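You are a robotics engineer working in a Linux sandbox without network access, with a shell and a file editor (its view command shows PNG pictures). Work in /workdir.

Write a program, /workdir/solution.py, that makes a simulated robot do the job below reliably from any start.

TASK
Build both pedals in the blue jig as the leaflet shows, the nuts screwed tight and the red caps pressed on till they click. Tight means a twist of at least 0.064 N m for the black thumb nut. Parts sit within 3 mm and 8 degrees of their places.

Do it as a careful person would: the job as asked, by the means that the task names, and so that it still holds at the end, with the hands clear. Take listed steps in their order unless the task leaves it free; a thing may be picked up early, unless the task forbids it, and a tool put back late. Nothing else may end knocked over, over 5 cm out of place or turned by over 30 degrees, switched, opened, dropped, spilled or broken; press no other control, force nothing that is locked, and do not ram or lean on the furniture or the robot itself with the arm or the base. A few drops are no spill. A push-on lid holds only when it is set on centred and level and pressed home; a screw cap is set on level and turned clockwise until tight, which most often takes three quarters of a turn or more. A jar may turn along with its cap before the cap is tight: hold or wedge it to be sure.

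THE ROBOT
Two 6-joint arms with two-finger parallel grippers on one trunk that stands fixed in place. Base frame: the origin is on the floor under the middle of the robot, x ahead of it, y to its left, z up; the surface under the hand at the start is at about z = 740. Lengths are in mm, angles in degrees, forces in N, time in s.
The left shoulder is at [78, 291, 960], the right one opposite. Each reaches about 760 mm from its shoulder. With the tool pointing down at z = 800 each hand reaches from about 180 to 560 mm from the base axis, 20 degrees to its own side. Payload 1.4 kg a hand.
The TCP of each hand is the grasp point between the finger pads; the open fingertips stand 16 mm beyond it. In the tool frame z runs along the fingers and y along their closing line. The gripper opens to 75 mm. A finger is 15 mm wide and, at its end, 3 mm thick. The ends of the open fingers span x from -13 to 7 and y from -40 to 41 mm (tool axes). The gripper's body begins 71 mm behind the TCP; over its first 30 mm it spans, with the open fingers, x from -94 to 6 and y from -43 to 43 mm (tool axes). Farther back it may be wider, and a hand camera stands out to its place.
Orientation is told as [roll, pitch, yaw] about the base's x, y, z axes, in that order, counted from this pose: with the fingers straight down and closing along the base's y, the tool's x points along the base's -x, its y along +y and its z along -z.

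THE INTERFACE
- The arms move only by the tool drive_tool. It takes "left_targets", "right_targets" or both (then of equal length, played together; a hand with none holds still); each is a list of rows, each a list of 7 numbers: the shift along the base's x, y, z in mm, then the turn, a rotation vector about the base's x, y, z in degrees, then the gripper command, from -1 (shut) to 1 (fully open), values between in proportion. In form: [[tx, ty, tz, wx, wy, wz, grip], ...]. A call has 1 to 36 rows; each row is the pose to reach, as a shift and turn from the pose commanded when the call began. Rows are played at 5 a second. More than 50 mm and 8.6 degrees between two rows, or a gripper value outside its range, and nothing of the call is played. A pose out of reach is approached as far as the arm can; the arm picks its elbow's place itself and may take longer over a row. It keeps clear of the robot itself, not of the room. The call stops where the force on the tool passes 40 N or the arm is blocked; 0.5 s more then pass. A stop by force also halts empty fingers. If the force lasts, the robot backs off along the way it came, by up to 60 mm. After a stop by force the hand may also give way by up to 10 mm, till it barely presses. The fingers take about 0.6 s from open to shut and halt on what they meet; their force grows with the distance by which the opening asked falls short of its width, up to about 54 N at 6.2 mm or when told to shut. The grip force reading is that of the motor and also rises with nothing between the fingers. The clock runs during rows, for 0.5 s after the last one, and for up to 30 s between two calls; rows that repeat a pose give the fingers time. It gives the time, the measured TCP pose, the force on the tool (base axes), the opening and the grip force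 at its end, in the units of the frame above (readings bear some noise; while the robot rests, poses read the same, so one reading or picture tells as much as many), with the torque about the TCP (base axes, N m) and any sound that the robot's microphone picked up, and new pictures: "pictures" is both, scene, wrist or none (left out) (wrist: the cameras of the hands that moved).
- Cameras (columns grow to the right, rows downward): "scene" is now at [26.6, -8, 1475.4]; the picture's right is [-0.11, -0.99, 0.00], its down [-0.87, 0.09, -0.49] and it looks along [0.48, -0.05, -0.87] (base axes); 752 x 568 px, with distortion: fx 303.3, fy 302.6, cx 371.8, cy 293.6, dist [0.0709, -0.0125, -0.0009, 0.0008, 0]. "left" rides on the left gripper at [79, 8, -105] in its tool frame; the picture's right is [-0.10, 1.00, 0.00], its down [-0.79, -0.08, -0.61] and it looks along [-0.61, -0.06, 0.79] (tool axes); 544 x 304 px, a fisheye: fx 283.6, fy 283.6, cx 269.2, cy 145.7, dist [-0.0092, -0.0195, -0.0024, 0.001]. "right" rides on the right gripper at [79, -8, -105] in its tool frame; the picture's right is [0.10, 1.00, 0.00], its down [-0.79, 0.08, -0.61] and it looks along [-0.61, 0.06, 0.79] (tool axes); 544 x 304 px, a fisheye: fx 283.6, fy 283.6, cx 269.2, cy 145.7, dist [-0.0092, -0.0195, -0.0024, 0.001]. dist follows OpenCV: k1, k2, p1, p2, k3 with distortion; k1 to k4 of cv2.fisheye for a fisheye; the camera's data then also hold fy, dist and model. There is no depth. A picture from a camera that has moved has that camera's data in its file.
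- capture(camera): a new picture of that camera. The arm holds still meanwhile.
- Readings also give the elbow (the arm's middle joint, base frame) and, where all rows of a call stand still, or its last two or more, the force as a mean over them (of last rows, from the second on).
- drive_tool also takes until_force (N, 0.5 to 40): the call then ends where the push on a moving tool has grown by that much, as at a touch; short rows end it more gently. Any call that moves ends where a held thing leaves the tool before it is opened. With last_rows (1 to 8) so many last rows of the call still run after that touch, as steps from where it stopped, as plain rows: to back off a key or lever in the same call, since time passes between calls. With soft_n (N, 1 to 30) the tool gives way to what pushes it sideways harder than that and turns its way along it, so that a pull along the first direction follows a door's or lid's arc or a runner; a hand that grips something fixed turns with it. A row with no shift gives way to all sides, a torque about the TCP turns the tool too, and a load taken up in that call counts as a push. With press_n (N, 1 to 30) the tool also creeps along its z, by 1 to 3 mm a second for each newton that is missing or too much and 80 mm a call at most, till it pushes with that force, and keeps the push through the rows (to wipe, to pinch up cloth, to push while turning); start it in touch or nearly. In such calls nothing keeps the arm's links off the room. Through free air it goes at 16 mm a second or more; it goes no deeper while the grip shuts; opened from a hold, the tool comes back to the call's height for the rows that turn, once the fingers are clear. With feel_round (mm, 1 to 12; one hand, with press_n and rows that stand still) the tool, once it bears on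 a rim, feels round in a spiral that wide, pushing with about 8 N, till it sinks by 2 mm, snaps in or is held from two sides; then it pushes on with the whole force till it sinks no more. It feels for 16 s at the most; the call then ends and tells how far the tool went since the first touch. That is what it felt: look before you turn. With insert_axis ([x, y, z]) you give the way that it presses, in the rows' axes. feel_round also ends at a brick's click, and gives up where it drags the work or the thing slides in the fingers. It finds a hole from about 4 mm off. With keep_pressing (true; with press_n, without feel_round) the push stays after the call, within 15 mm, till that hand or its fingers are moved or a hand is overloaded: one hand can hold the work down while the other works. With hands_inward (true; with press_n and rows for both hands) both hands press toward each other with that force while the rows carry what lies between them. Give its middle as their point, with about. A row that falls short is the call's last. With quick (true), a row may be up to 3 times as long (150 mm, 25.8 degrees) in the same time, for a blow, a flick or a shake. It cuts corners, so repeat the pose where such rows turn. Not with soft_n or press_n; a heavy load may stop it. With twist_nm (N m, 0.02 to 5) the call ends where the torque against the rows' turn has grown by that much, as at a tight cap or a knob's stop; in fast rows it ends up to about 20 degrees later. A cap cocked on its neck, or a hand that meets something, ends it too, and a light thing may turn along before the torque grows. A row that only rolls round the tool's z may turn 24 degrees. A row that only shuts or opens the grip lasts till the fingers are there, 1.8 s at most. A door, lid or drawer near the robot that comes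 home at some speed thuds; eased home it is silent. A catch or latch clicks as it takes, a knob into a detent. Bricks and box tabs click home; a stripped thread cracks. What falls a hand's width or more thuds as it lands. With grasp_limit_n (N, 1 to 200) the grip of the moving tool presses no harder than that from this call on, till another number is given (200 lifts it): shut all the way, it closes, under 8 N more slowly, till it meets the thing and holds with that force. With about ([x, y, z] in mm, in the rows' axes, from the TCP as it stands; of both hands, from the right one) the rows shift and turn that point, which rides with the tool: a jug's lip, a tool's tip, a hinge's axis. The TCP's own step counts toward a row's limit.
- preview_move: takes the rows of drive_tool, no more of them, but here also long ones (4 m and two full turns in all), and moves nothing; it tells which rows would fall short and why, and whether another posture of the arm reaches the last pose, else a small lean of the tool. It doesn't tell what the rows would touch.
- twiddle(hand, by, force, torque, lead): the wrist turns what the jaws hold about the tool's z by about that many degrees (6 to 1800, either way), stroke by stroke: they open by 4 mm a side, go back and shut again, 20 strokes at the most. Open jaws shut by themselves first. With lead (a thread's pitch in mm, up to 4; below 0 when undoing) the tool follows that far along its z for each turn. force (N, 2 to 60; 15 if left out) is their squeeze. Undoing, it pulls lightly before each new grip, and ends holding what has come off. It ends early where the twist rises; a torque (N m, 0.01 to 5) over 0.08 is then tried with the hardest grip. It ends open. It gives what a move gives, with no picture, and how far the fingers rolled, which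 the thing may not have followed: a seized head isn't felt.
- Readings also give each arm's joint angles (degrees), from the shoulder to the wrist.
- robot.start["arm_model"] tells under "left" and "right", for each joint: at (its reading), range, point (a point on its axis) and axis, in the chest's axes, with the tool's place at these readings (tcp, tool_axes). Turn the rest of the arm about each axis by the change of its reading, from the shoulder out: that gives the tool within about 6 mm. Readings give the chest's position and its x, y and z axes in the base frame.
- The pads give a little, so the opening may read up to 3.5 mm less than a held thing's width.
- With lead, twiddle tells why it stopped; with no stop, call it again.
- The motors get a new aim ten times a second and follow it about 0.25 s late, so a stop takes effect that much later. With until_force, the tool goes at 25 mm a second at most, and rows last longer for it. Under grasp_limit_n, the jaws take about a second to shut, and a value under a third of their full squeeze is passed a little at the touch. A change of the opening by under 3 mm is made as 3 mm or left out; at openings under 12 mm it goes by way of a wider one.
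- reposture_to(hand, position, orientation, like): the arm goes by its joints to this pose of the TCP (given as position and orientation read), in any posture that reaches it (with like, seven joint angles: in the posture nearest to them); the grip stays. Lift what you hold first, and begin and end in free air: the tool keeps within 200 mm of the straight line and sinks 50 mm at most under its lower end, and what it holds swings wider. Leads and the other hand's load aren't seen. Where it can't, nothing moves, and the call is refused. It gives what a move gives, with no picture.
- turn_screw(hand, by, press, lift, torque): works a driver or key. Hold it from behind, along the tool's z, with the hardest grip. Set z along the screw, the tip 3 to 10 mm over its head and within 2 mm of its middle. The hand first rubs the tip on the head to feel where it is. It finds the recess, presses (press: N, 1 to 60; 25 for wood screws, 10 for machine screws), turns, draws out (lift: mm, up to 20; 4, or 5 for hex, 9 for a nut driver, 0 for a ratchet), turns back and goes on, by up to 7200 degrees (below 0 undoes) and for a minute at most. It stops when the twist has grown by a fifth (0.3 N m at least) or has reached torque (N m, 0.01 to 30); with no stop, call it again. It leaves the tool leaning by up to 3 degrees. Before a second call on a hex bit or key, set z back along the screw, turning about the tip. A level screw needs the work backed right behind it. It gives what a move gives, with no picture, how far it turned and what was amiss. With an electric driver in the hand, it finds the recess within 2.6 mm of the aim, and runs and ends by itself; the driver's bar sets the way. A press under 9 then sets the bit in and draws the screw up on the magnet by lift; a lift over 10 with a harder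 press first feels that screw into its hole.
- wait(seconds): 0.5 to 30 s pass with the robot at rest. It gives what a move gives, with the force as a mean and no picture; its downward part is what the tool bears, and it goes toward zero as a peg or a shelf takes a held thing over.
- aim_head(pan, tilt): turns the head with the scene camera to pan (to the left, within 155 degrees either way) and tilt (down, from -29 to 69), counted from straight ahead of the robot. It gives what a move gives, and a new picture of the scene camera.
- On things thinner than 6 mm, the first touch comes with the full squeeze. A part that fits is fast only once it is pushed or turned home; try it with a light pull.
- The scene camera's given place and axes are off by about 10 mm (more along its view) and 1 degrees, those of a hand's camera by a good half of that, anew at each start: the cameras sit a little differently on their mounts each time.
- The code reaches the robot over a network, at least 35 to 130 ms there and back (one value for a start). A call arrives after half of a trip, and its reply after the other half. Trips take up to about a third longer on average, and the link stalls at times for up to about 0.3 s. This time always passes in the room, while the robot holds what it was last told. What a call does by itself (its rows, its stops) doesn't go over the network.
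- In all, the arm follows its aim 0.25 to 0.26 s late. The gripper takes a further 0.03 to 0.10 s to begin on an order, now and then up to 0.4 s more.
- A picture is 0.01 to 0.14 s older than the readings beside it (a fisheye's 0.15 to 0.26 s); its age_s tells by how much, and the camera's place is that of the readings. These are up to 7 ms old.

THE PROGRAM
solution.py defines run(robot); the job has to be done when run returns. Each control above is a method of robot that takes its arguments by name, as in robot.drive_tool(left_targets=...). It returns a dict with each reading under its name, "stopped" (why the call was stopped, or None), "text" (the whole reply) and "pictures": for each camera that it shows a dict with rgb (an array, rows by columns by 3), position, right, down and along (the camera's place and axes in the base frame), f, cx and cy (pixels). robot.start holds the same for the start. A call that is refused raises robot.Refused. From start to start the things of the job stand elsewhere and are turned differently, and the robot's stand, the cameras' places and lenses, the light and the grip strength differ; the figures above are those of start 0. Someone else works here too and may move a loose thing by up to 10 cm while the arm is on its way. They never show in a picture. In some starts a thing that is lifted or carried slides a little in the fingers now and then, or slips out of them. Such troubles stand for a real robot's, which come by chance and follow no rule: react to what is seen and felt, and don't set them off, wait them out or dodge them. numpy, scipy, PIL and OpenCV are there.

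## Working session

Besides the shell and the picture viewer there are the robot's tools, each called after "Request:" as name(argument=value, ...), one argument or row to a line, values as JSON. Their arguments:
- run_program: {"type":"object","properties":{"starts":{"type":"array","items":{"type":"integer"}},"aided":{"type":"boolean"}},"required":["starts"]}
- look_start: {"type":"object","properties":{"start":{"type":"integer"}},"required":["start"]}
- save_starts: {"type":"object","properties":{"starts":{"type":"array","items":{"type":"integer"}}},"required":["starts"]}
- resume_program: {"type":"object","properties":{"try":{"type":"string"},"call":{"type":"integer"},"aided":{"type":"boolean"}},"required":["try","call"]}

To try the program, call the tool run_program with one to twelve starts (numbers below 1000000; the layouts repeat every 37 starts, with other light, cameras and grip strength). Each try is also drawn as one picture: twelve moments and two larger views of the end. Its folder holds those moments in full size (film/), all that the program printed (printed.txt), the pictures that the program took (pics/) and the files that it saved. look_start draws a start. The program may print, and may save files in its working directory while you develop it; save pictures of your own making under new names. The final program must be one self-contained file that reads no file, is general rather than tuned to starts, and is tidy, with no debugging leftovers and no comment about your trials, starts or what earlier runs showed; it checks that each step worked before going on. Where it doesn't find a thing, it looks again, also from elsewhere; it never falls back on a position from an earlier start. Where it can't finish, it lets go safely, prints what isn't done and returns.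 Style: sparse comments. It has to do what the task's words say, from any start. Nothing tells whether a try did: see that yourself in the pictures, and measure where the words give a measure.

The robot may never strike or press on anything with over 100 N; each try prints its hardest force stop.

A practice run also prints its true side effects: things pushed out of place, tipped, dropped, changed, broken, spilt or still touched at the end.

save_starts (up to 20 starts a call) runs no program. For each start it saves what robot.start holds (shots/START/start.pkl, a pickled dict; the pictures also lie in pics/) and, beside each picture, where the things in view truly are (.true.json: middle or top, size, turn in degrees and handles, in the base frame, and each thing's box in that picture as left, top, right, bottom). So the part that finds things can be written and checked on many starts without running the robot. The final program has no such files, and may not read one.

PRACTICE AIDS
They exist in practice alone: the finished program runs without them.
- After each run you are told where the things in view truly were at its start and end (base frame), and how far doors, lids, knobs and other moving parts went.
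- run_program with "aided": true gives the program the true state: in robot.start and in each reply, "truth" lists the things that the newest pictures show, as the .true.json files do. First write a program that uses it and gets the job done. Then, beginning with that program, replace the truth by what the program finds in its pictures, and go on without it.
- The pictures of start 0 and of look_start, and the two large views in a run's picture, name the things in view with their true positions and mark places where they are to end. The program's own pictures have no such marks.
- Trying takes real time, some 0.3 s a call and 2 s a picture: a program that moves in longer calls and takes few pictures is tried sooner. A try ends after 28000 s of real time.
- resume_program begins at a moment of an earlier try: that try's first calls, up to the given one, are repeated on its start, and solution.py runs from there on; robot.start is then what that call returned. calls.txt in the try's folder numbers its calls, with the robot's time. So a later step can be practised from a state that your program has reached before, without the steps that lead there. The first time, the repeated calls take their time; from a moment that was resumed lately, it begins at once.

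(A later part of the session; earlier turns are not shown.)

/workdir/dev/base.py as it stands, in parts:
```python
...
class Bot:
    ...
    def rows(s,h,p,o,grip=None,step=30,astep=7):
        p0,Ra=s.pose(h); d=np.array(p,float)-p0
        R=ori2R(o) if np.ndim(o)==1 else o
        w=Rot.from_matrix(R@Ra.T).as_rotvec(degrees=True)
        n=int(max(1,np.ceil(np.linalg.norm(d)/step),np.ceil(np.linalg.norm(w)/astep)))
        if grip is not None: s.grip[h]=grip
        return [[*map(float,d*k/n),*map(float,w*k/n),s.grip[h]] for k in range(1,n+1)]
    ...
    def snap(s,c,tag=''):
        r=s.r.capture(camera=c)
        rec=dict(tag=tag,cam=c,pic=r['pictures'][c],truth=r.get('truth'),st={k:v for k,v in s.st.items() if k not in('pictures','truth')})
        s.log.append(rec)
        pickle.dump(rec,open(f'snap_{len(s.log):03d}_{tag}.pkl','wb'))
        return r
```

View /workdir/pics/a.png

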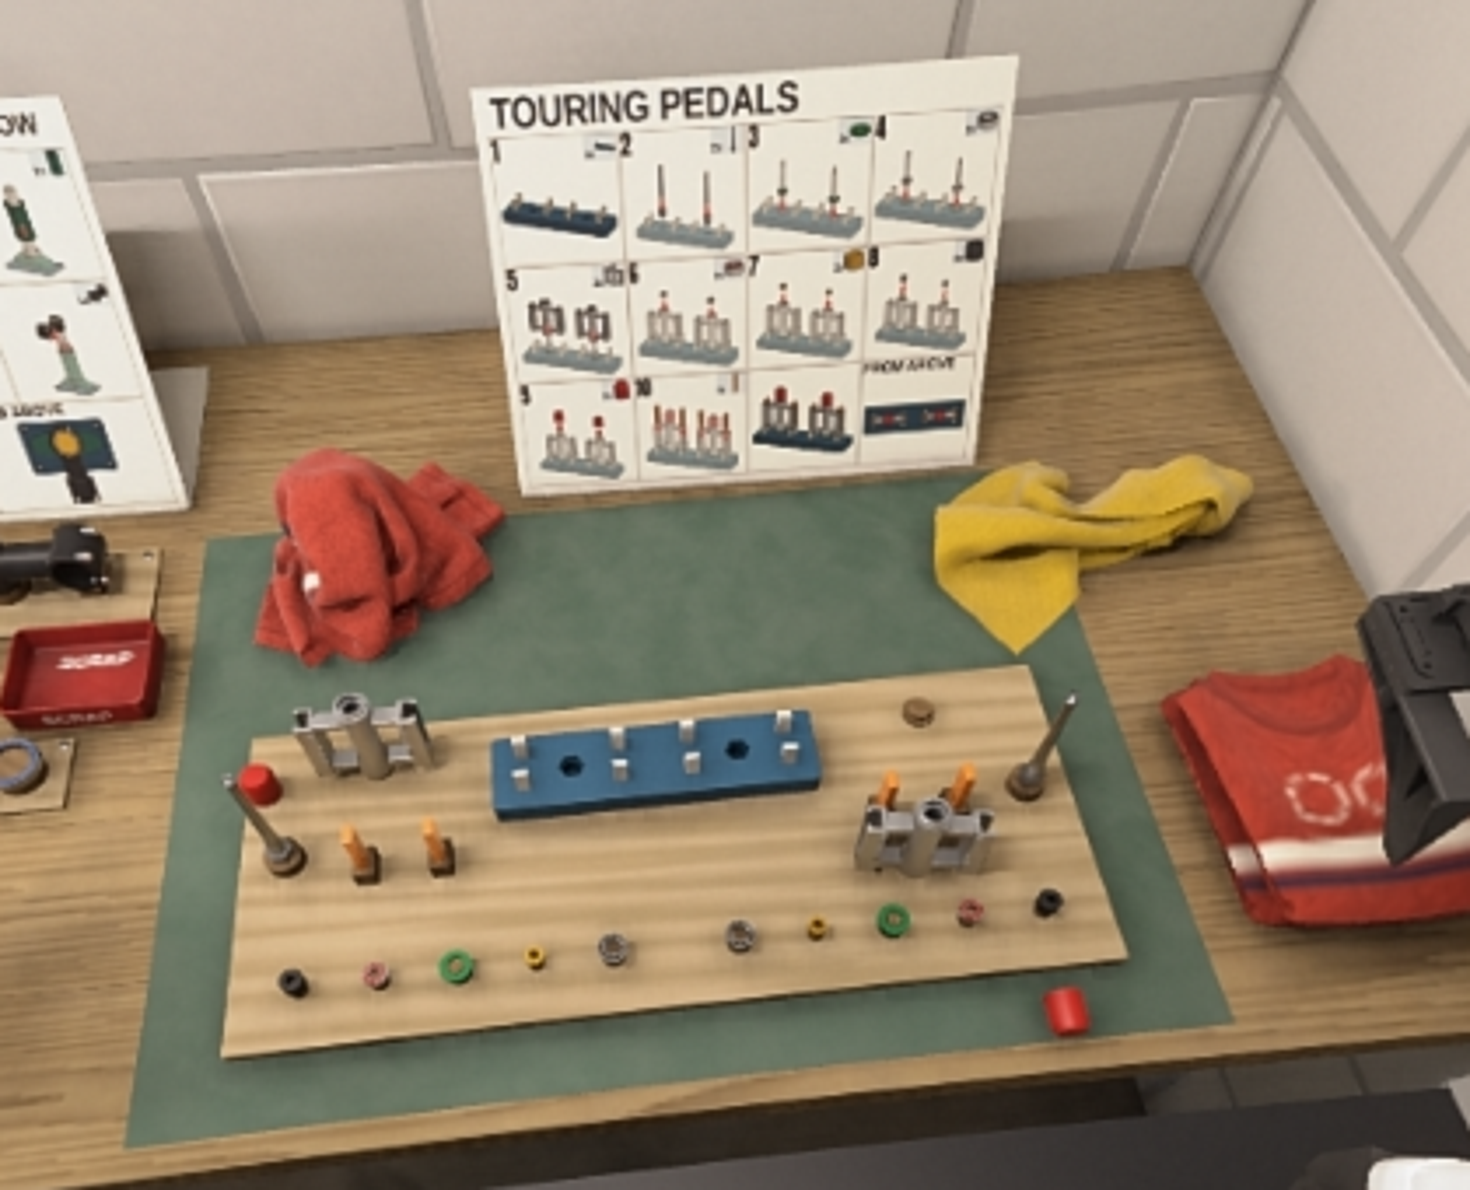

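View /workdir/pics/b.png

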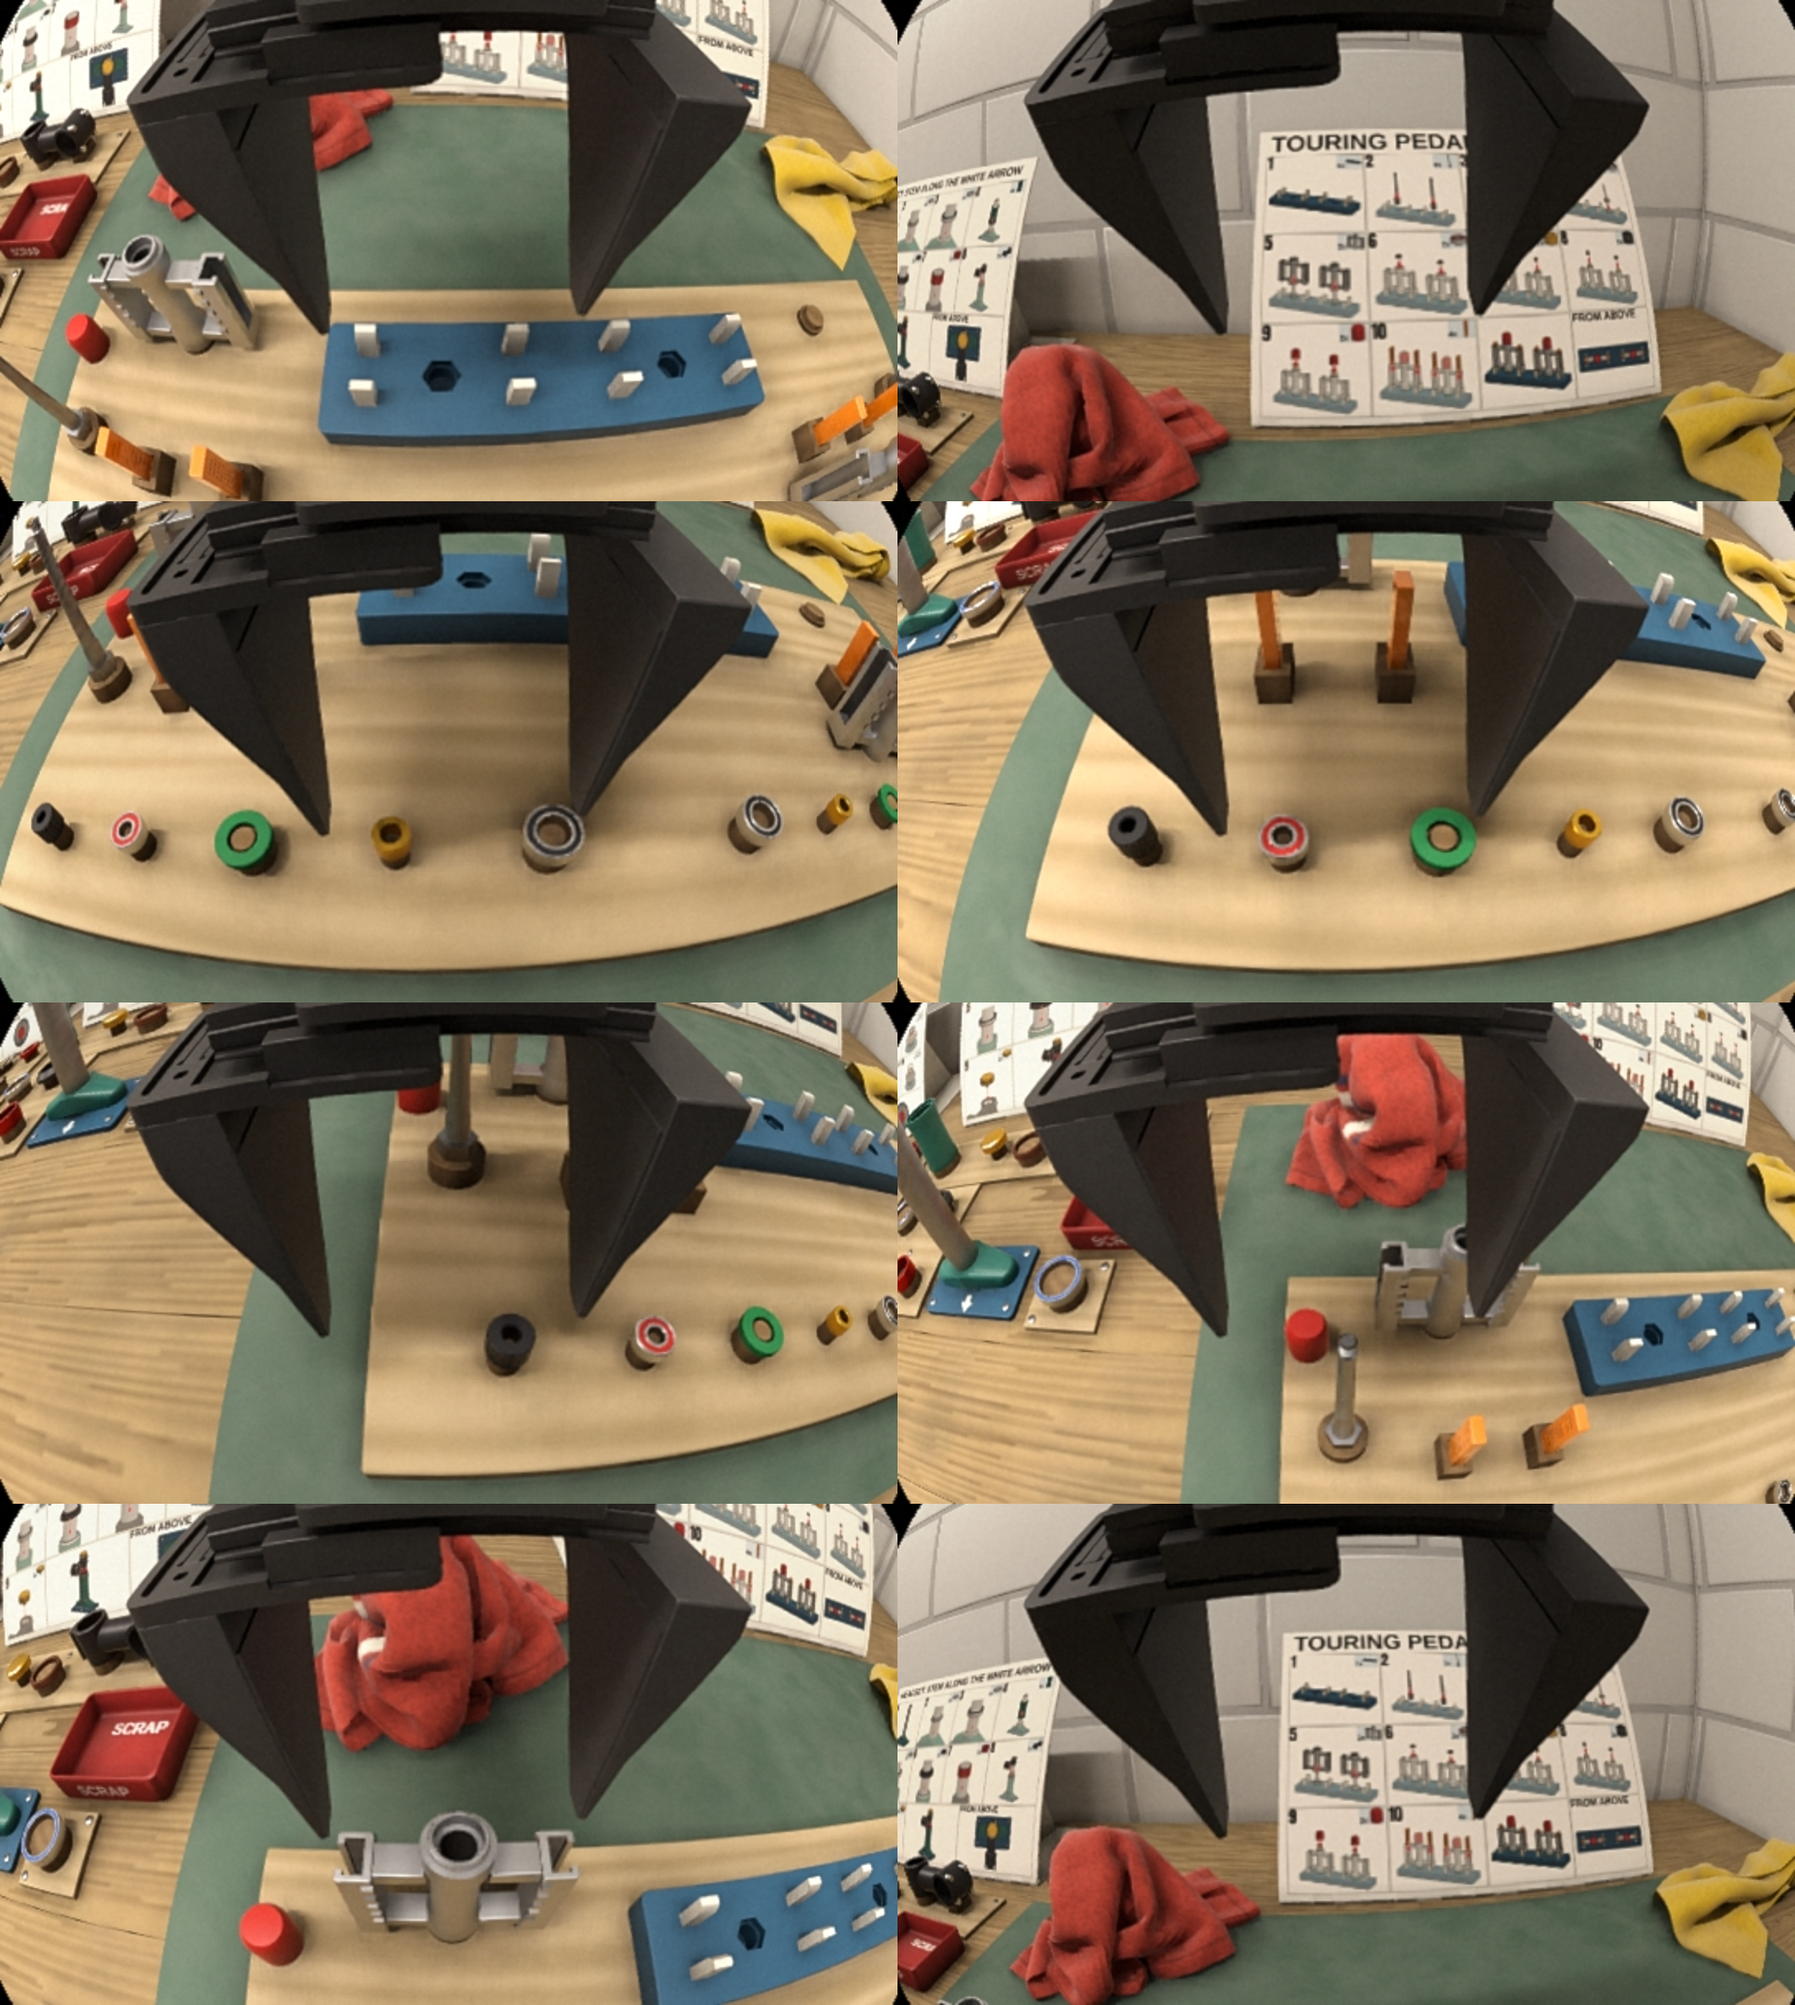

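```bash
cd /workdir && cat > dev/geo.py <<'E'
import numpy as np, pickle, cv2
from scipy.spatial.transform import Rotation as Rot
from scipy.optimize import least_squares
R0=np.diag([-1.,1.,-1.])
def ori2R(o): return Rot.from_euler('xyz',o,degrees=True).as_matrix()@R0
def R2ori(R): return Rot.from_matrix(R@R0).as_euler('xyz',degrees=True)
def rv(v): return cv2.Rodrigues(np.asarray(v,float))[0]
def logR(R): return cv2.Rodrigues(R)[0].ravel()
class Cam:
    def __init__(s,p):
        s.p=np.array(p['position'],float); R=np.array([p['right'],p['down'],p['along']],float).T
        u,_,v=np.linalg.svd(R); s.R=u@v
        s.f=np.array([p['f'],p['fy']]); s.c=np.array([p['cx'],p['cy']]); s.d=np.array(p['dist'],float); s.fish=p['model']=='fisheye'
        s.rgb=p.get('rgb')
    def moved(s,x):
        import copy; c=copy.copy(s); c.p=s.p+x[:3]; c.R=rv(x[3:6])@s.R; return c
    def proj(s,P):
        q=(np.asarray(P,float)-s.p)@s.R
        if s.fish:
            r=np.hypot(q[...,0],q[...,1])+1e-9; t=np.arctan2(r,q[...,2]); t2=t*t
            td=t*(1+t2*(s.d[0]+t2*(s.d[1]+t2*(s.d[2]+t2*s.d[3]))))
            return q[...,:2]*(td/r)[...,None]*s.f+s.c
        x=q[...,0]/q[...,2];y=q[...,1]/q[...,2];r2=x*x+y*y;k1,k2,p1,p2,k3=s.d
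        k=1+r2*(k1+r2*(k2+r2*k3))
        return np.stack([x*k+2*p1*x*y+p2*(r2+2*x*x),y*k+p1*(r2+2*y*y)+2*p2*x*y],-1)*s.f+s.c
    def ray(s,uv):
        m=(np.asarray(uv,float)-s.c)/s.f
        if s.fish:
            td=np.hypot(m[...,0],m[...,1])+1e-12;t=td.copy()
            for _ in range(12):
                t2=t*t;t=td/(1+t2*(s.d[0]+t2*(s.d[1]+t2*(s.d[2]+t2*s.d[3]))))
            q=np.concatenate([m*(np.sin(t)/td)[...,None],np.cos(t)[...,None]],-1)
        else:
            x,y=m[...,0].copy(),m[...,1].copy();k1,k2,p1,p2,k3=s.d
            for _ in range(12):
                r2=x*x+y*y;k=1+r2*(k1+r2*(k2+r2*k3))
                x,y=(m[...,0]-2*p1*x*y-p2*(r2+2*x*x))/k,(m[...,1]-p1*(r2+2*y*y)-2*p2*x*y)/k
            q=np.stack([x,y,np.ones_like(x)],-1);q/=np.linalg.norm(q,axis=-1,keepdims=True)
        return q@s.R.T
    def onz(s,uv,z):
        d=s.ray(uv); return s.p+d*((z-s.p[2])/d[...,2])[...,None]
class Arm:
    def __init__(s,m,chest=(0,0,960)):
        i=[0,1,3,4,5,6]
        s.at=np.radians(np.array(m['at'])[i]); s.lim=np.radians(np.array(m['range'])[i]); s.pt=np.array(m['point'])[i]+chest
        s.ax=np.array(m['axis'])[i]; s.ax/=np.linalg.norm(s.ax,axis=1,keepdims=True)
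        s.tcp=np.array(m['tcp'])+chest; u,_,v=np.linalg.svd(np.array(m['tool_axes']).T); s.R=u@v
    def fk(s,q,jac=False):
        R=np.eye(3);t=np.zeros(3);A=[];P=[]
        for k in range(6):
            A.append(R@s.ax[k]);P.append(R@s.pt[k]+t)
            r=rv(s.ax[k]*(q[k]-s.at[k])); t=t+R@(s.pt[k]-r@s.pt[k]); R=R@r
        p=R@s.tcp+t
        if not jac: return p,R@s.R
        A=np.array(A);P=np.array(P)
        return p,R@s.R,np.vstack([np.cross(A,p-P).T,A.T]),P
    def ik(s,p,R,q=None,margin=0.03):
        q=(s.at if q is None else q).copy()
        lo,hi=s.lim[:,0]+margin,s.lim[:,1]-margin
        for i in range(60):
            P,Q,J,_=s.fk(q,True); e=np.r_[p-P,200*logR(R@Q.T)]; J[3:]*=200
            if np.linalg.norm(e)<0.05: break
            dq=np.linalg.solve(J.T@J+25*np.eye(6),J.T@e); dq*=min(1,0.3/np.abs(dq).max())
            q=np.clip(q+dq,lo,hi)
        return q,np.linalg.norm(e)
E
cat > t1.py <<'E'
import sys; sys.path.insert(0,'dev')
from geo import *
import glob
np.set_printoptions(precision=2,suppress=True,linewidth=200)
for f in sorted(glob.glob('runs/004_start0/snap*')):
    r=pickle.load(open(f,'rb')); c=Cam(r['pic'])
    T=[t for t in r['truth'] if 'box' in t]
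    print(f,len(T),len(r['truth']))
import json
print(glob.glob('runs/004_start0/pics/*true*'))
st=pickle.load(open('shots/0/start.pkl','rb'))
A=Arm(st['arm_model']['left'])
q=np.radians([0,0,90,0,90,0]); print(A.fk(q,True)[3],A.fk(q))
for z in [770,800,830,860,880,900,920]:
  out=[]
  for yaw,pitch in [(0,0),(60,0),(90,0),(115,0),(0,-15),(0,-30),(0,-45),(0,-60)]:
    best=0;q=None
    for r in range(300,780,5):
        q2,e=A.ik(np.array([60+r,300,z]),ori2R([0,pitch,yaw]),q)
        if e<0.5: best=r;q=q2
    out.append(best)
  print(z,out)
r=pickle.load(open('runs/004_start0/snap_001_clear.pkl','rb')); c=Cam(r['pic'])
px=lambda x,y:(180+x/3.5-.5,60+y/3.5-.5)
for n,(x,y,z) in dict(h1=(571,766,772),h2=(736,750,772),g1=(456,965,766),g2=(893,918,766),b1=(222,1053,752),b2=(1127,957,752),b3=(1027,666,752),b4=(252,738,752)).items(): print(n,c.onz(px(x,y),z))
E
python3 t1.py
```

```text
runs/004_start0/snap_001_clear.pkl 0 16
runs/004_start0/snap_002_jig930.pkl 0 16
runs/004_start0/snap_003_jig900.pkl 0 16
runs/004_start0/snap_004_jig840.pkl 0 16
runs/004_start0/snap_005_leaf1.pkl 0 16
runs/004_start0/snap_006_leaf2.pkl 0 16
runs/004_start0/snap_007_leaf3.pkl 0 16
runs/004_start0/snap_008_rings1.pkl 0 16
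runs/004_start0/snap_009_rings2.pkl 0 16
runs/004_start0/snap_010_rings3.pkl 0 16
runs/004_start0/snap_011_spindle.pkl 0 16
runs/004_start0/snap_012_body.pkl 0 16
[]
[[  60.    300.    919.1 ]
 [  79.95  299.98  960.  ]
 [  80.05  299.96 1224.  ]
 [ 325.02  299.99 1283.95]
 [ 398.93  300.   1323.48]
 [ 434.32  299.98 1283.92]] (array([ 565.22,  299.98, 1239.92]), array([[-0., -0.,  1.],
       [-0.,  1.,  0.],
       [-1., -0., -0.]]))
770 [490, 510, 530, 550, 550, 615, 675, 720]
800 [485, 505, 525, 545, 545, 610, 670, 720]
830 [475, 500, 520, 540, 540, 605, 670, 720]
860 [470, 490, 510, 530, 535, 600, 665, 715]
880 [460, 480, 500, 520, 530, 595, 660, 715]
900 [450, 470, 490, 510, 520, 590, 655, 710]
920 [435, 455, 475, 495, 510, 580, 645, 705]
h1 [472.96  23.18 772.  ]
h2 [ 473.68 -106.82  772.  ]
g1 [319.12 114.64 766.  ]
g2 [ 321.14 -200.64  766.  ]
b1 [278.53 275.85 752.  ]
b2 [ 279.43 -363.64  752.  ]
b3 [ 542.39 -363.53  752.  ]
b4 [539.6  277.46 752.  ]
```

```bash
cd /workdir && cat > t2.py <<'E'
import sys; sys.path.insert(0,'dev')
from geo import *
np.set_printoptions(precision=1,suppress=True,linewidth=200)
st=pickle.load(open('shots/0/start.pkl','rb'))
A=Arm(st['arm_model']['left'])
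z=890
ths=[-60,-45,-30,-15,0,10,20,30,40,50]
print('   ',ths)
for yaw in [0,20,40,60,80,90,100,110,120,130,140]:
  out=[]
  for th in ths:
    best=0;q=np.radians([0,40,100,40,90,np.clip(yaw,-100,100)])
    for r in range(400,720,10):
        q2,e=A.ik(np.array([60+r,300,z]),ori2R([0,-th,yaw]),q)
        if e<0.5: best=r;q=q2
    out.append(best)
  print(yaw,out)
E
python3 t2.py
cat dev/base.py > solution.py; cat >> solution.py <<'E'
def run(robot):
    b=Bot(robot)
    L=b.rows('left',[210,380,1050],[0,0,0]); R=b.rows('right',[210,-380,1050],[0,0,0])
    n=max(len(L),len(R)); L+=[L[-1]]*(n-len(L)); R+=[R[-1]]*(n-len(R))
    b.st=robot.drive_tool(left_targets=L,right_targets=R)
    robot.aim_head(pan=0,tilt=58)
    b.grip={'left':-1,'right':-1}
    z=[[0,0,0,0,0,0,-1]]*5
    b.snap('scene','scene')
    b.snap('left','Lopen');b.snap('right','Ropen')
    b.st=robot.drive_tool(left_targets=z,right_targets=z)
    b.snap('left','Lshut');b.snap('right','Rshut')
E
```

```text
    [-60, -45, -30, -15, 0, 10, 20, 30, 40, 50]
0 [0, 0, 0, 0, 450, 500, 540, 590, 630, 670]
20 [0, 0, 0, 0, 450, 500, 540, 580, 620, 660]
40 [0, 0, 0, 0, 460, 500, 530, 570, 600, 640]
60 [0, 0, 0, 420, 470, 500, 520, 540, 560, 580]
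80 [0, 0, 440, 470, 490, 500, 500, 510, 510, 510]
90 [400, 460, 480, 490, 490, 490, 490, 480, 470, 450]
100 [500, 520, 520, 510, 500, 490, 480, 450, 420, 0]
110 [570, 560, 550, 530, 510, 490, 460, 0, 0, 0]
120 [580, 600, 580, 550, 520, 0, 0, 0, 0, 0]
130 [0, 0, 0, 0, 0, 0, 0, 0, 0, 0]
140 [0, 0, 0, 0, 0, 0, 0, 0, 0, 0]
```

Request:
run_program(
  starts=[2,3,7,8,10,15,16,26],
)

```text
start 2: the program ran to its end; ended at 5 s after 8 calls; force stops 0; side effects: none; picture: runs/005_start2/film.png
truly, at the start (base frame, mm): pedal spindle middle [535.0, 355.0, 814.0], turned -90.0 degrees; green shaft seal middle [432.0, 230.0, 764.0], turned -90.0 degrees; large pedal bearing middle [432.0, 120.0, 765.0], turned -90.0 degrees; pedal body middle [711.0, 370.0, 754.0], turned -90.0 degrees; small pedal bearing middle [432.0, 285.0, 765.0], turned -90.0 degrees; brass bush middle [432.0, 175.0, 766.0], turned -90.0 degrees; amber reflector middle [520.0, 240.0, 782.0], turned -90.0 degrees; amber reflector middle [520.0, 295.0, 782.0], turned -90.0 degrees; pedal spindle middle [535.0, -205.0, 814.0], turned -90.0 degrees; green shaft seal middle [432.0, -80.0, 764.0], turned -90.0 degrees; large pedal bearing middle [432.0, 30.0, 765.0], turned -90.0 degrees; pedal body middle [360.0, -174.0, 780.0], turned 70.0 degrees; small pedal bearing middle [432.0, -135.0, 765.0], turned -90.0 degrees; brass bush middle [432.0, -25.0, 766.0], turned -90.0 degrees; amber reflector middle [520.0, -90.0, 782.0], turned -90.0 degrees; amber reflector middle [520.0, -145.0, 782.0], turned -90.0 degrees
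truly, at the end (base frame, mm): pedal spindle middle [535.0, 355.0, 814.0], turned -90.0 degrees; green shaft seal middle [432.0, 230.0, 764.0], turned -90.0 degrees; large pedal bearing middle [432.0, 120.0, 765.0], turned -90.0 degrees; pedal body middle [711.0, 370.0, 754.0], turned -90.0 degrees; small pedal bearing middle [432.0, 285.0, 765.0], turned -90.0 degrees; brass bush middle [432.0, 175.0, 766.0], turned -90.0 degrees; amber reflector middle [520.0, 240.0, 782.0], turned -90.0 degrees; amber reflector middle [520.0, 295.0, 782.0], turned -90.0 degrees; pedal spindle middle [535.0, -205.0, 814.0], turned -90.0 degrees; green shaft seal middle [432.0, -80.0, 764.0], turned -90.0 degrees; large pedal bearing middle [432.0, 30.0, 765.0], turned -90.0 degrees; pedal body middle [360.0, -174.0, 780.0], turned 70.0 degrees; small pedal bearing middle [432.0, -135.0, 765.0], turned -90.0 degrees; brass bush middle [432.0, -25.0, 766.0], turned -90.0 degrees; amber reflector middle [520.0, -90.0, 782.0], turned -90.0 degrees; amber reflector middle [520.0, -145.0, 782.0], turned -90.0 degrees

start 3: the program ran to its end; ended at 6 s after 8 calls; force stops 0; side effects: none; picture: runs/005_start3/film.png
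truly, at the start (base frame, mm): pedal spindle middle [485.0, 255.0, 814.0], turned -90.0 degrees; green shaft seal middle [382.0, 130.0, 764.0], turned -90.0 degrees; large pedal bearing middle [382.0, 20.0, 765.0], turned -90.0 degrees; pedal body middle [646.0, 10.0, 753.0], turned -92.0 degrees; small pedal bearing middle [382.0, 185.0, 765.0], turned -90.0 degrees; brass bush middle [382.0, 75.0, 766.0], turned -90.0 degrees; amber reflector middle [470.0, 140.0, 782.0], turned -90.0 degrees; amber reflector middle [470.0, 195.0, 782.0], turned -90.0 degrees; pedal spindle middle [485.0, -305.0, 814.0], turned -90.0 degrees; green shaft seal middle [382.0, -180.0, 764.0], turned -90.0 degrees; large pedal bearing middle [382.0, -70.0, 765.0], turned -90.0 degrees; pedal body middle [314.0, -67.0, 780.0], turned -106.0 degrees; small pedal bearing middle [382.0, -235.0, 765.0], turned -90.0 degrees; brass bush middle [382.0, -125.0, 766.0], turned -90.0 degrees; amber reflector middle [470.0, -190.0, 782.0], turned -90.0 degrees; amber reflector middle [470.0, -245.0, 782.0], turned -90.0 degrees
truly, at the end (base frame, mm): pedal spindle middle [485.0, 255.0, 814.0], turned -90.0 degrees; green shaft seal middle [382.0, 130.0, 764.0], turned -90.0 degrees; large pedal bearing middle [382.0, 20.0, 765.0], turned -90.0 degrees; pedal body middle [646.0, 10.0, 753.0], turned -92.0 degrees; small pedal bearing middle [382.0, 185.0, 765.0], turned -90.0 degrees; brass bush middle [382.0, 75.0, 766.0], turned -90.0 degrees; amber reflector middle [470.0, 140.0, 782.0], turned -90.0 degrees; amber reflector middle [470.0, 195.0, 782.0], turned -90.0 degrees; pedal spindle middle [485.0, -305.0, 814.0], turned -90.0 degrees; green shaft seal middle [382.0, -180.0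, 764.0], turned -90.0 degrees; large pedal bearing middle [382.0, -70.0, 765.0], turned -90.0 degrees; pedal body middle [314.0, -67.0, 780.0], turned -106.0 degrees; small pedal bearing middle [382.0, -235.0, 765.0], turned -90.0 degrees; brass bush middle [382.0, -125.0, 766.0], turned -90.0 degrees; amber reflector middle [470.0, -190.0, 782.0], turned -90.0 degrees; amber reflector middle [470.0, -245.0, 782.0], turned -90.0 degrees

start 7: the program ran to its end; ended at 6 s after 8 calls; force stops 0; side effects: none; picture: runs/005_start7/film.png
truly, at the start (base frame, mm): pedal spindle middle [335.0, 205.0, 814.0], turned -90.0 degrees; green shaft seal middle [232.0, 80.0, 764.0], turned -90.0 degrees; large pedal bearing middle [232.0, -30.0, 765.0], turned -90.0 degrees; pedal body middle [290.0, 235.0, 792.0], turned -99.0 degrees; small pedal bearing middle [232.0, 135.0, 765.0], turned -90.0 degrees; brass bush middle [232.0, 25.0, 766.0], turned -90.0 degrees; amber reflector middle [320.0, 90.0, 782.0], turned -90.0 degrees; amber reflector middle [320.0, 145.0, 782.0], turned -90.0 degrees; pedal spindle middle [335.0, -355.0, 814.0], turned -90.0 degrees; green shaft seal middle [232.0, -230.0, 764.0], turned -90.0 degrees; large pedal bearing middle [232.0, -120.0, 765.0], turned -90.0 degrees; pedal body middle [223.0, -450.0, 764.0], turned 179.0 degrees; small pedal bearing middle [232.0, -285.0, 765.0], turned -90.0 degrees; brass bush middle [232.0, -175.0, 766.0], turned -90.0 degrees; amber reflector middle [320.0, -240.0, 782.0], turned -90.0 degrees; amber reflector middle [320.0, -295.0, 782.0], turned -90.0 degrees
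truly, at the end (base frame, mm): pedal spindle middle [335.0, 205.0, 814.0], turned -90.0 degrees; green shaft seal middle [232.0, 80.0, 764.0], turned -90.0 degrees; large pedal bearing middle [232.0, -30.0, 765.0], turned -90.0 degrees; pedal body middle [290.0, 235.0, 792.0], turned -99.0 degrees; small pedal bearing middle [232.0, 135.0, 765.0], turned -90.0 degrees; brass bush middle [232.0, 25.0, 766.0], turned -90.0 degrees; amber reflector middle [320.0, 90.0, 782.0], turned -90.0 degrees; amber reflector middle [320.0, 145.0, 782.0], turned -90.0 degrees; pedal spindle middle [335.0, -355.0, 814.0], turned -90.0 degrees; green shaft seal middle [232.0, -230.0, 764.0], turned -90.0 degrees; large pedal bearing middle [232.0, -120.0, 765.0], turned -90.0 degrees; pedal body middle [223.0, -450.0, 764.0], turned 179.0 degrees; small pedal bearing middle [232.0, -285.0, 765.0], turned -90.0 degrees; brass bush middle [232.0, -175.0, 766.0], turned -90.0 degrees; amber reflector middle [320.0, -240.0, 782.0], turned -90.0 degrees; amber reflector middle [320.0, -295.0, 782.0], turned -90.0 degrees

start 8: the program ran to its end; ended at 5 s after 8 calls; force stops 0; side effects: none; picture: runs/005_start8/film.png
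truly, at the start (base frame, mm): pedal spindle middle [485.0, 205.0, 814.0], turned -90.0 degrees; green shaft seal middle [382.0, 80.0, 764.0], turned -90.0 degrees; large pedal bearing middle [382.0, -30.0, 765.0], turned -90.0 degrees; pedal body middle [646.0, 153.0, 756.0], turned 122.0 degrees; small pedal bearing middle [382.0, 135.0, 765.0], turned -90.0 degrees; brass bush middle [382.0, 25.0, 766.0], turned -90.0 degrees; amber reflector middle [470.0, 90.0, 782.0], turned -90.0 degrees; amber reflector middle [470.0, 145.0, 782.0], turned -90.0 degrees; pedal spindle middle [485.0, -355.0, 814.0], turned -90.0 degrees; green shaft seal middle [382.0, -230.0, 764.0], turned -90.0 degrees; large pedal bearing middle [382.0, -120.0, 765.0], turned -90.0 degrees; pedal body middle [498.0, -415.0, 780.0], turned -17.0 degrees; small pedal bearing middle [382.0, -285.0, 765.0], turned -90.0 degrees; brass bush middle [382.0, -175.0, 766.0], turned -90.0 degrees; amber reflector middle [470.0, -240.0, 782.0], turned -90.0 degrees; amber reflector middle [470.0, -295.0, 782.0], turned -90.0 degrees
truly, at the end (base frame, mm): pedal spindle middle [485.0, 205.0, 814.0], turned -90.0 degrees; green shaft seal middle [382.0, 80.0, 764.0], turned -90.0 degrees; large pedal bearing middle [382.0, -30.0, 765.0], turned -90.0 degrees; pedal body middle [646.0, 153.0, 756.0], turned 122.0 degrees; small pedal bearing middle [382.0, 135.0, 765.0], turned -90.0 degrees; brass bush middle [382.0, 25.0, 766.0], turned -90.0 degrees; amber reflector middle [470.0, 90.0, 782.0], turned -90.0 degrees; amber reflector middle [470.0, 145.0, 782.0], turned -90.0 degrees; pedal spindle middle [485.0, -355.0, 814.0], turned -90.0 degrees; green shaft seal middle [382.0, -230.0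, 764.0], turned -90.0 degrees; large pedal bearing middle [382.0, -120.0, 765.0], turned -90.0 degrees; pedal body middle [498.0, -415.0, 780.0], turned -17.0 degrees; small pedal bearing middle [382.0, -285.0, 765.0], turned -90.0 degrees; brass bush middle [382.0, -175.0, 766.0], turned -90.0 degrees; amber reflector middle [470.0, -240.0, 782.0], turned -90.0 degrees; amber reflector middle [470.0, -295.0, 782.0], turned -90.0 degrees

start 10: the program ran to its end; ended at 6 s after 8 calls; force stops 0; side effects: none; picture: runs/005_start10/film.png
truly, at the start (base frame, mm): pedal spindle middle [383.0, 258.0, 814.0], turned -89.0 degrees; green shaft seal middle [282.0, 130.0, 764.0], turned -90.0 degrees; large pedal bearing middle [282.0, 20.0, 765.0], turned -90.0 degrees; pedal body middle [424.0, 224.0, 772.0], turned 51.0 degrees; small pedal bearing middle [282.0, 185.0, 765.0], turned -90.0 degrees; brass bush middle [282.0, 75.0, 766.0], turned -90.0 degrees; amber reflector middle [370.0, 140.0, 782.0], turned -90.0 degrees; amber reflector middle [370.0, 195.0, 782.0], turned -90.0 degrees; pedal spindle middle [385.0, -305.0, 814.0], turned -90.0 degrees; green shaft seal middle [282.0, -180.0, 764.0], turned -90.0 degrees; large pedal bearing middle [282.0, -70.0, 765.0], turned -90.0 degrees; pedal body middle [312.0, -373.0, 780.0], turned -176.0 degrees; small pedal bearing middle [282.0, -235.0, 765.0], turned -90.0 degrees; brass bush middle [282.0, -125.0, 766.0], turned -90.0 degrees; amber reflector middle [370.0, -190.0, 782.0], turned -90.0 degrees; amber reflector middle [370.0, -245.0, 782.0], turned -90.0 degrees
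truly, at the end (base frame, mm): pedal spindle middle [383.0, 258.0, 814.0], turned -89.0 degrees; green shaft seal middle [282.0, 130.0, 764.0], turned -90.0 degrees; large pedal bearing middle [282.0, 20.0, 765.0], turned -90.0 degrees; pedal body middle [424.0, 224.0, 772.0], turned 51.0 degrees; small pedal bearing middle [282.0, 185.0, 765.0], turned -90.0 degrees; brass bush middle [282.0, 75.0, 766.0], turned -90.0 degrees; amber reflector middle [370.0, 140.0, 782.0], turned -90.0 degrees; amber reflector middle [370.0, 195.0, 782.0], turned -90.0 degrees; pedal spindle middle [385.0, -305.0, 814.0], turned -90.0 degrees; green shaft seal middle [282.0, -180.0, 764.0], turned -90.0 degrees; large pedal bearing middle [282.0, -70.0, 765.0], turned -90.0 degrees; pedal body middle [312.0, -373.0, 780.0], turned -176.0 degrees; small pedal bearing middle [282.0, -235.0, 765.0], turned -90.0 degrees; brass bush middle [282.0, -125.0, 766.0], turned -90.0 degrees; amber reflector middle [370.0, -190.0, 782.0], turned -90.0 degrees; amber reflector middle [370.0, -245.0, 782.0], turned -90.0 degrees

start 15: the program ran to its end; ended at 6 s after 8 calls; force stops 0; side effects: none; picture: runs/005_start15/film.png
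truly, at the start (base frame, mm): pedal spindle middle [535.0, 255.0, 814.0], turned -90.0 degrees; green shaft seal middle [432.0, 130.0, 764.0], turned -90.0 degrees; large pedal bearing middle [432.0, 20.0, 765.0], turned -90.0 degrees; pedal body middle [648.0, 118.0, 766.0], turned -162.0 degrees; small pedal bearing middle [432.0, 185.0, 765.0], turned -90.0 degrees; brass bush middle [432.0, 75.0, 766.0], turned -90.0 degrees; amber reflector middle [520.0, 140.0, 782.0], turned -90.0 degrees; amber reflector middle [520.0, 195.0, 782.0], turned -90.0 degrees; pedal spindle middle [535.0, -305.0, 814.0], turned -90.0 degrees; green shaft seal middle [432.0, -180.0, 764.0], turned -90.0 degrees; large pedal bearing middle [432.0, -70.0, 765.0], turned -90.0 degrees; pedal body middle [578.0, -384.0, 756.0], turned -27.0 degrees; small pedal bearing middle [432.0, -235.0, 765.0], turned -90.0 degrees; brass bush middle [432.0, -125.0, 766.0], turned -90.0 degrees; amber reflector middle [520.0, -190.0, 782.0], turned -90.0 degrees; amber reflector middle [520.0, -245.0, 782.0], turned -90.0 degrees
truly, at the end (base frame, mm): pedal spindle middle [535.0, 255.0, 814.0], turned -90.0 degrees; green shaft seal middle [432.0, 130.0, 764.0], turned -90.0 degrees; large pedal bearing middle [432.0, 20.0, 765.0], turned -90.0 degrees; pedal body middle [648.0, 118.0, 766.0], turned -162.0 degrees; small pedal bearing middle [432.0, 185.0, 765.0], turned -90.0 degrees; brass bush middle [432.0, 75.0, 766.0], turned -90.0 degrees; amber reflector middle [520.0, 140.0, 782.0], turned -90.0 degrees; amber reflector middle [520.0, 195.0, 782.0], turned -90.0 degrees; pedal spindle middle [535.0, -305.0, 814.0], turned -90.0 degrees; green shaft seal middle [432.0, -180.0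, 764.0], turned -90.0 degrees; large pedal bearing middle [432.0, -70.0, 765.0], turned -90.0 degrees; pedal body middle [578.0, -384.0, 756.0], turned -27.0 degrees; small pedal bearing middle [432.0, -235.0, 765.0], turned -90.0 degrees; brass bush middle [432.0, -125.0, 766.0], turned -90.0 degrees; amber reflector middle [520.0, -190.0, 782.0], turned -90.0 degrees; amber reflector middle [520.0, -245.0, 782.0], turned -90.0 degrees

start 16: the program ran to its end; ended at 5 s after 8 calls; force stops 0; side effects: none; picture: runs/005_start16/film.png
truly, at the start (base frame, mm): pedal spindle middle [485.0, 255.0, 814.0], turned -90.0 degrees; green shaft seal middle [382.0, 130.0, 764.0], turned -90.0 degrees; large pedal bearing middle [382.0, 20.0, 765.0], turned -90.0 degrees; pedal body middle [598.0, 249.0, 792.0], turned 36.0 degrees; small pedal bearing middle [382.0, 185.0, 765.0], turned -90.0 degrees; brass bush middle [382.0, 75.0, 766.0], turned -90.0 degrees; amber reflector middle [470.0, 140.0, 782.0], turned -90.0 degrees; amber reflector middle [470.0, 195.0, 782.0], turned -90.0 degrees; pedal spindle middle [485.0, -305.0, 814.0], turned -90.0 degrees; green shaft seal middle [382.0, -180.0, 764.0], turned -90.0 degrees; large pedal bearing middle [382.0, -70.0, 765.0], turned -90.0 degrees; pedal body middle [416.0, -398.0, 764.0], turned 168.0 degrees; small pedal bearing middle [382.0, -235.0, 765.0], turned -90.0 degrees; brass bush middle [382.0, -125.0, 766.0], turned -90.0 degrees; amber reflector middle [470.0, -190.0, 782.0], turned -90.0 degrees; amber reflector middle [470.0, -245.0, 782.0], turned -90.0 degrees
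truly, at the end (base frame, mm): pedal spindle middle [485.0, 255.0, 814.0], turned -90.0 degrees; green shaft seal middle [382.0, 130.0, 764.0], turned -90.0 degrees; large pedal bearing middle [382.0, 20.0, 765.0], turned -90.0 degrees; pedal body middle [598.0, 249.0, 792.0], turned 36.0 degrees; small pedal bearing middle [382.0, 185.0, 765.0], turned -90.0 degrees; brass bush middle [382.0, 75.0, 766.0], turned -90.0 degrees; amber reflector middle [470.0, 140.0, 782.0], turned -90.0 degrees; amber reflector middle [470.0, 195.0, 782.0], turned -90.0 degrees; pedal spindle middle [485.0, -305.0, 814.0], turned -90.0 degrees; green shaft seal middle [382.0, -180.0, 764.0], turned -90.0 degrees; large pedal bearing middle [382.0, -70.0, 765.0], turned -90.0 degrees; pedal body middle [416.0, -398.0, 764.0], turned 168.0 degrees; small pedal bearing middle [382.0, -235.0, 765.0], turned -90.0 degrees; brass bush middle [382.0, -125.0, 766.0], turned -90.0 degrees; amber reflector middle [470.0, -190.0, 782.0], turned -90.0 degrees; amber reflector middle [470.0, -245.0, 782.0], turned -90.0 degrees

start 26: the program ran to its end; ended at 5 s after 8 calls; force stops 0; side effects: none; picture: runs/005_start26/film.png
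truly, at the start (base frame, mm): pedal spindle middle [535.0, 255.0, 814.0], turned -90.0 degrees; green shaft seal middle [432.0, 130.0, 764.0], turned -90.0 degrees; large pedal bearing middle [432.0, 20.0, 765.0], turned -90.0 degrees; pedal body middle [618.0, 244.0, 792.0], turned -120.0 degrees; small pedal bearing middle [432.0, 185.0, 765.0], turned -90.0 degrees; brass bush middle [432.0, 75.0, 766.0], turned -90.0 degrees; amber reflector middle [520.0, 140.0, 782.0], turned -90.0 degrees; amber reflector middle [520.0, 195.0, 782.0], turned -90.0 degrees; pedal spindle middle [535.0, -305.0, 814.0], turned -90.0 degrees; green shaft seal middle [432.0, -180.0, 764.0], turned -90.0 degrees; large pedal bearing middle [432.0, -70.0, 765.0], turned -90.0 degrees; pedal body middle [358.0, -253.0, 780.0], turned 104.0 degrees; small pedal bearing middle [432.0, -235.0, 765.0], turned -90.0 degrees; brass bush middle [432.0, -125.0, 766.0], turned -90.0 degrees; amber reflector middle [520.0, -190.0, 782.0], turned -90.0 degrees; amber reflector middle [520.0, -245.0, 782.0], turned -90.0 degrees
truly, at the end (base frame, mm): pedal spindle middle [535.0, 255.0, 814.0], turned -90.0 degrees; green shaft seal middle [432.0, 130.0, 764.0], turned -90.0 degrees; large pedal bearing middle [432.0, 20.0, 765.0], turned -90.0 degrees; pedal body middle [618.0, 244.0, 792.0], turned -120.0 degrees; small pedal bearing middle [432.0, 185.0, 765.0], turned -90.0 degrees; brass bush middle [432.0, 75.0, 766.0], turned -90.0 degrees; amber reflector middle [520.0, 140.0, 782.0], turned -90.0 degrees; amber reflector middle [520.0, 195.0, 782.0], turned -90.0 degrees; pedal spindle middle [535.0, -305.0, 814.0], turned -90.0 degrees; green shaft seal middle [432.0, -180.0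, 764.0], turned -90.0 degrees; large pedal bearing middle [432.0, -70.0, 765.0], turned -90.0 degrees; pedal body middle [358.0, -253.0, 780.0], turned 104.0 degrees; small pedal bearing middle [432.0, -235.0, 765.0], turned -90.0 degrees; brass bush middle [432.0, -125.0, 766.0], turned -90.0 degrees; amber reflector middle [520.0, -190.0, 782.0], turned -90.0 degrees; amber reflector middle [520.0, -245.0, 782.0], turned -90.0 degrees
```

```bash
ls /workdir/runs
```

```text
002_start1
004_start0
005_start10
005_start15
005_start16
005_start2
005_start26
005_start3
005_start7
005_start8
```

```bash
cd /workdir && cat > t3.py <<'E'
import sys; sys.path.insert(0,'dev')
from geo import *
import glob
from PIL import Image
T=[]
for s in [2,3,7,8,10,15,16,26]:
    r=pickle.load(open(f'runs/005_start{s}/snap_001_scene.pkl','rb')); c=Cam(r['pic'])
    import json
    th=[t for cc in ['left','right','scene'] for t in json.load(open(f'shots/{s}/pics/000_{cc}.true.json'))['things'] if t['name']=='large pedal bearing']
    o=np.mean(list({tuple(t['centre']) for t in th}),0)
    X,Y=np.meshgrid(np.arange(370,-130,-1.05),np.arange(450,-480,-1.05),indexing='ij')
    uv=c.proj(np.stack([X+o[0],Y+o[1],X*0+755],-1)).astype(np.float32)
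    im=cv2.remap(c.rgb,uv[...,0],uv[...,1],cv2.INTER_CUBIC)
    cv2.putText(im,str(s),(5,25),0,.8,(255,255,0),2); T.append(im)
Image.fromarray(np.vstack([np.hstack(T[i:i+2]) for i in range(0,8,2)])).save('pics/a.png')
E
python3 t3.py
```

```text
(no output)
```

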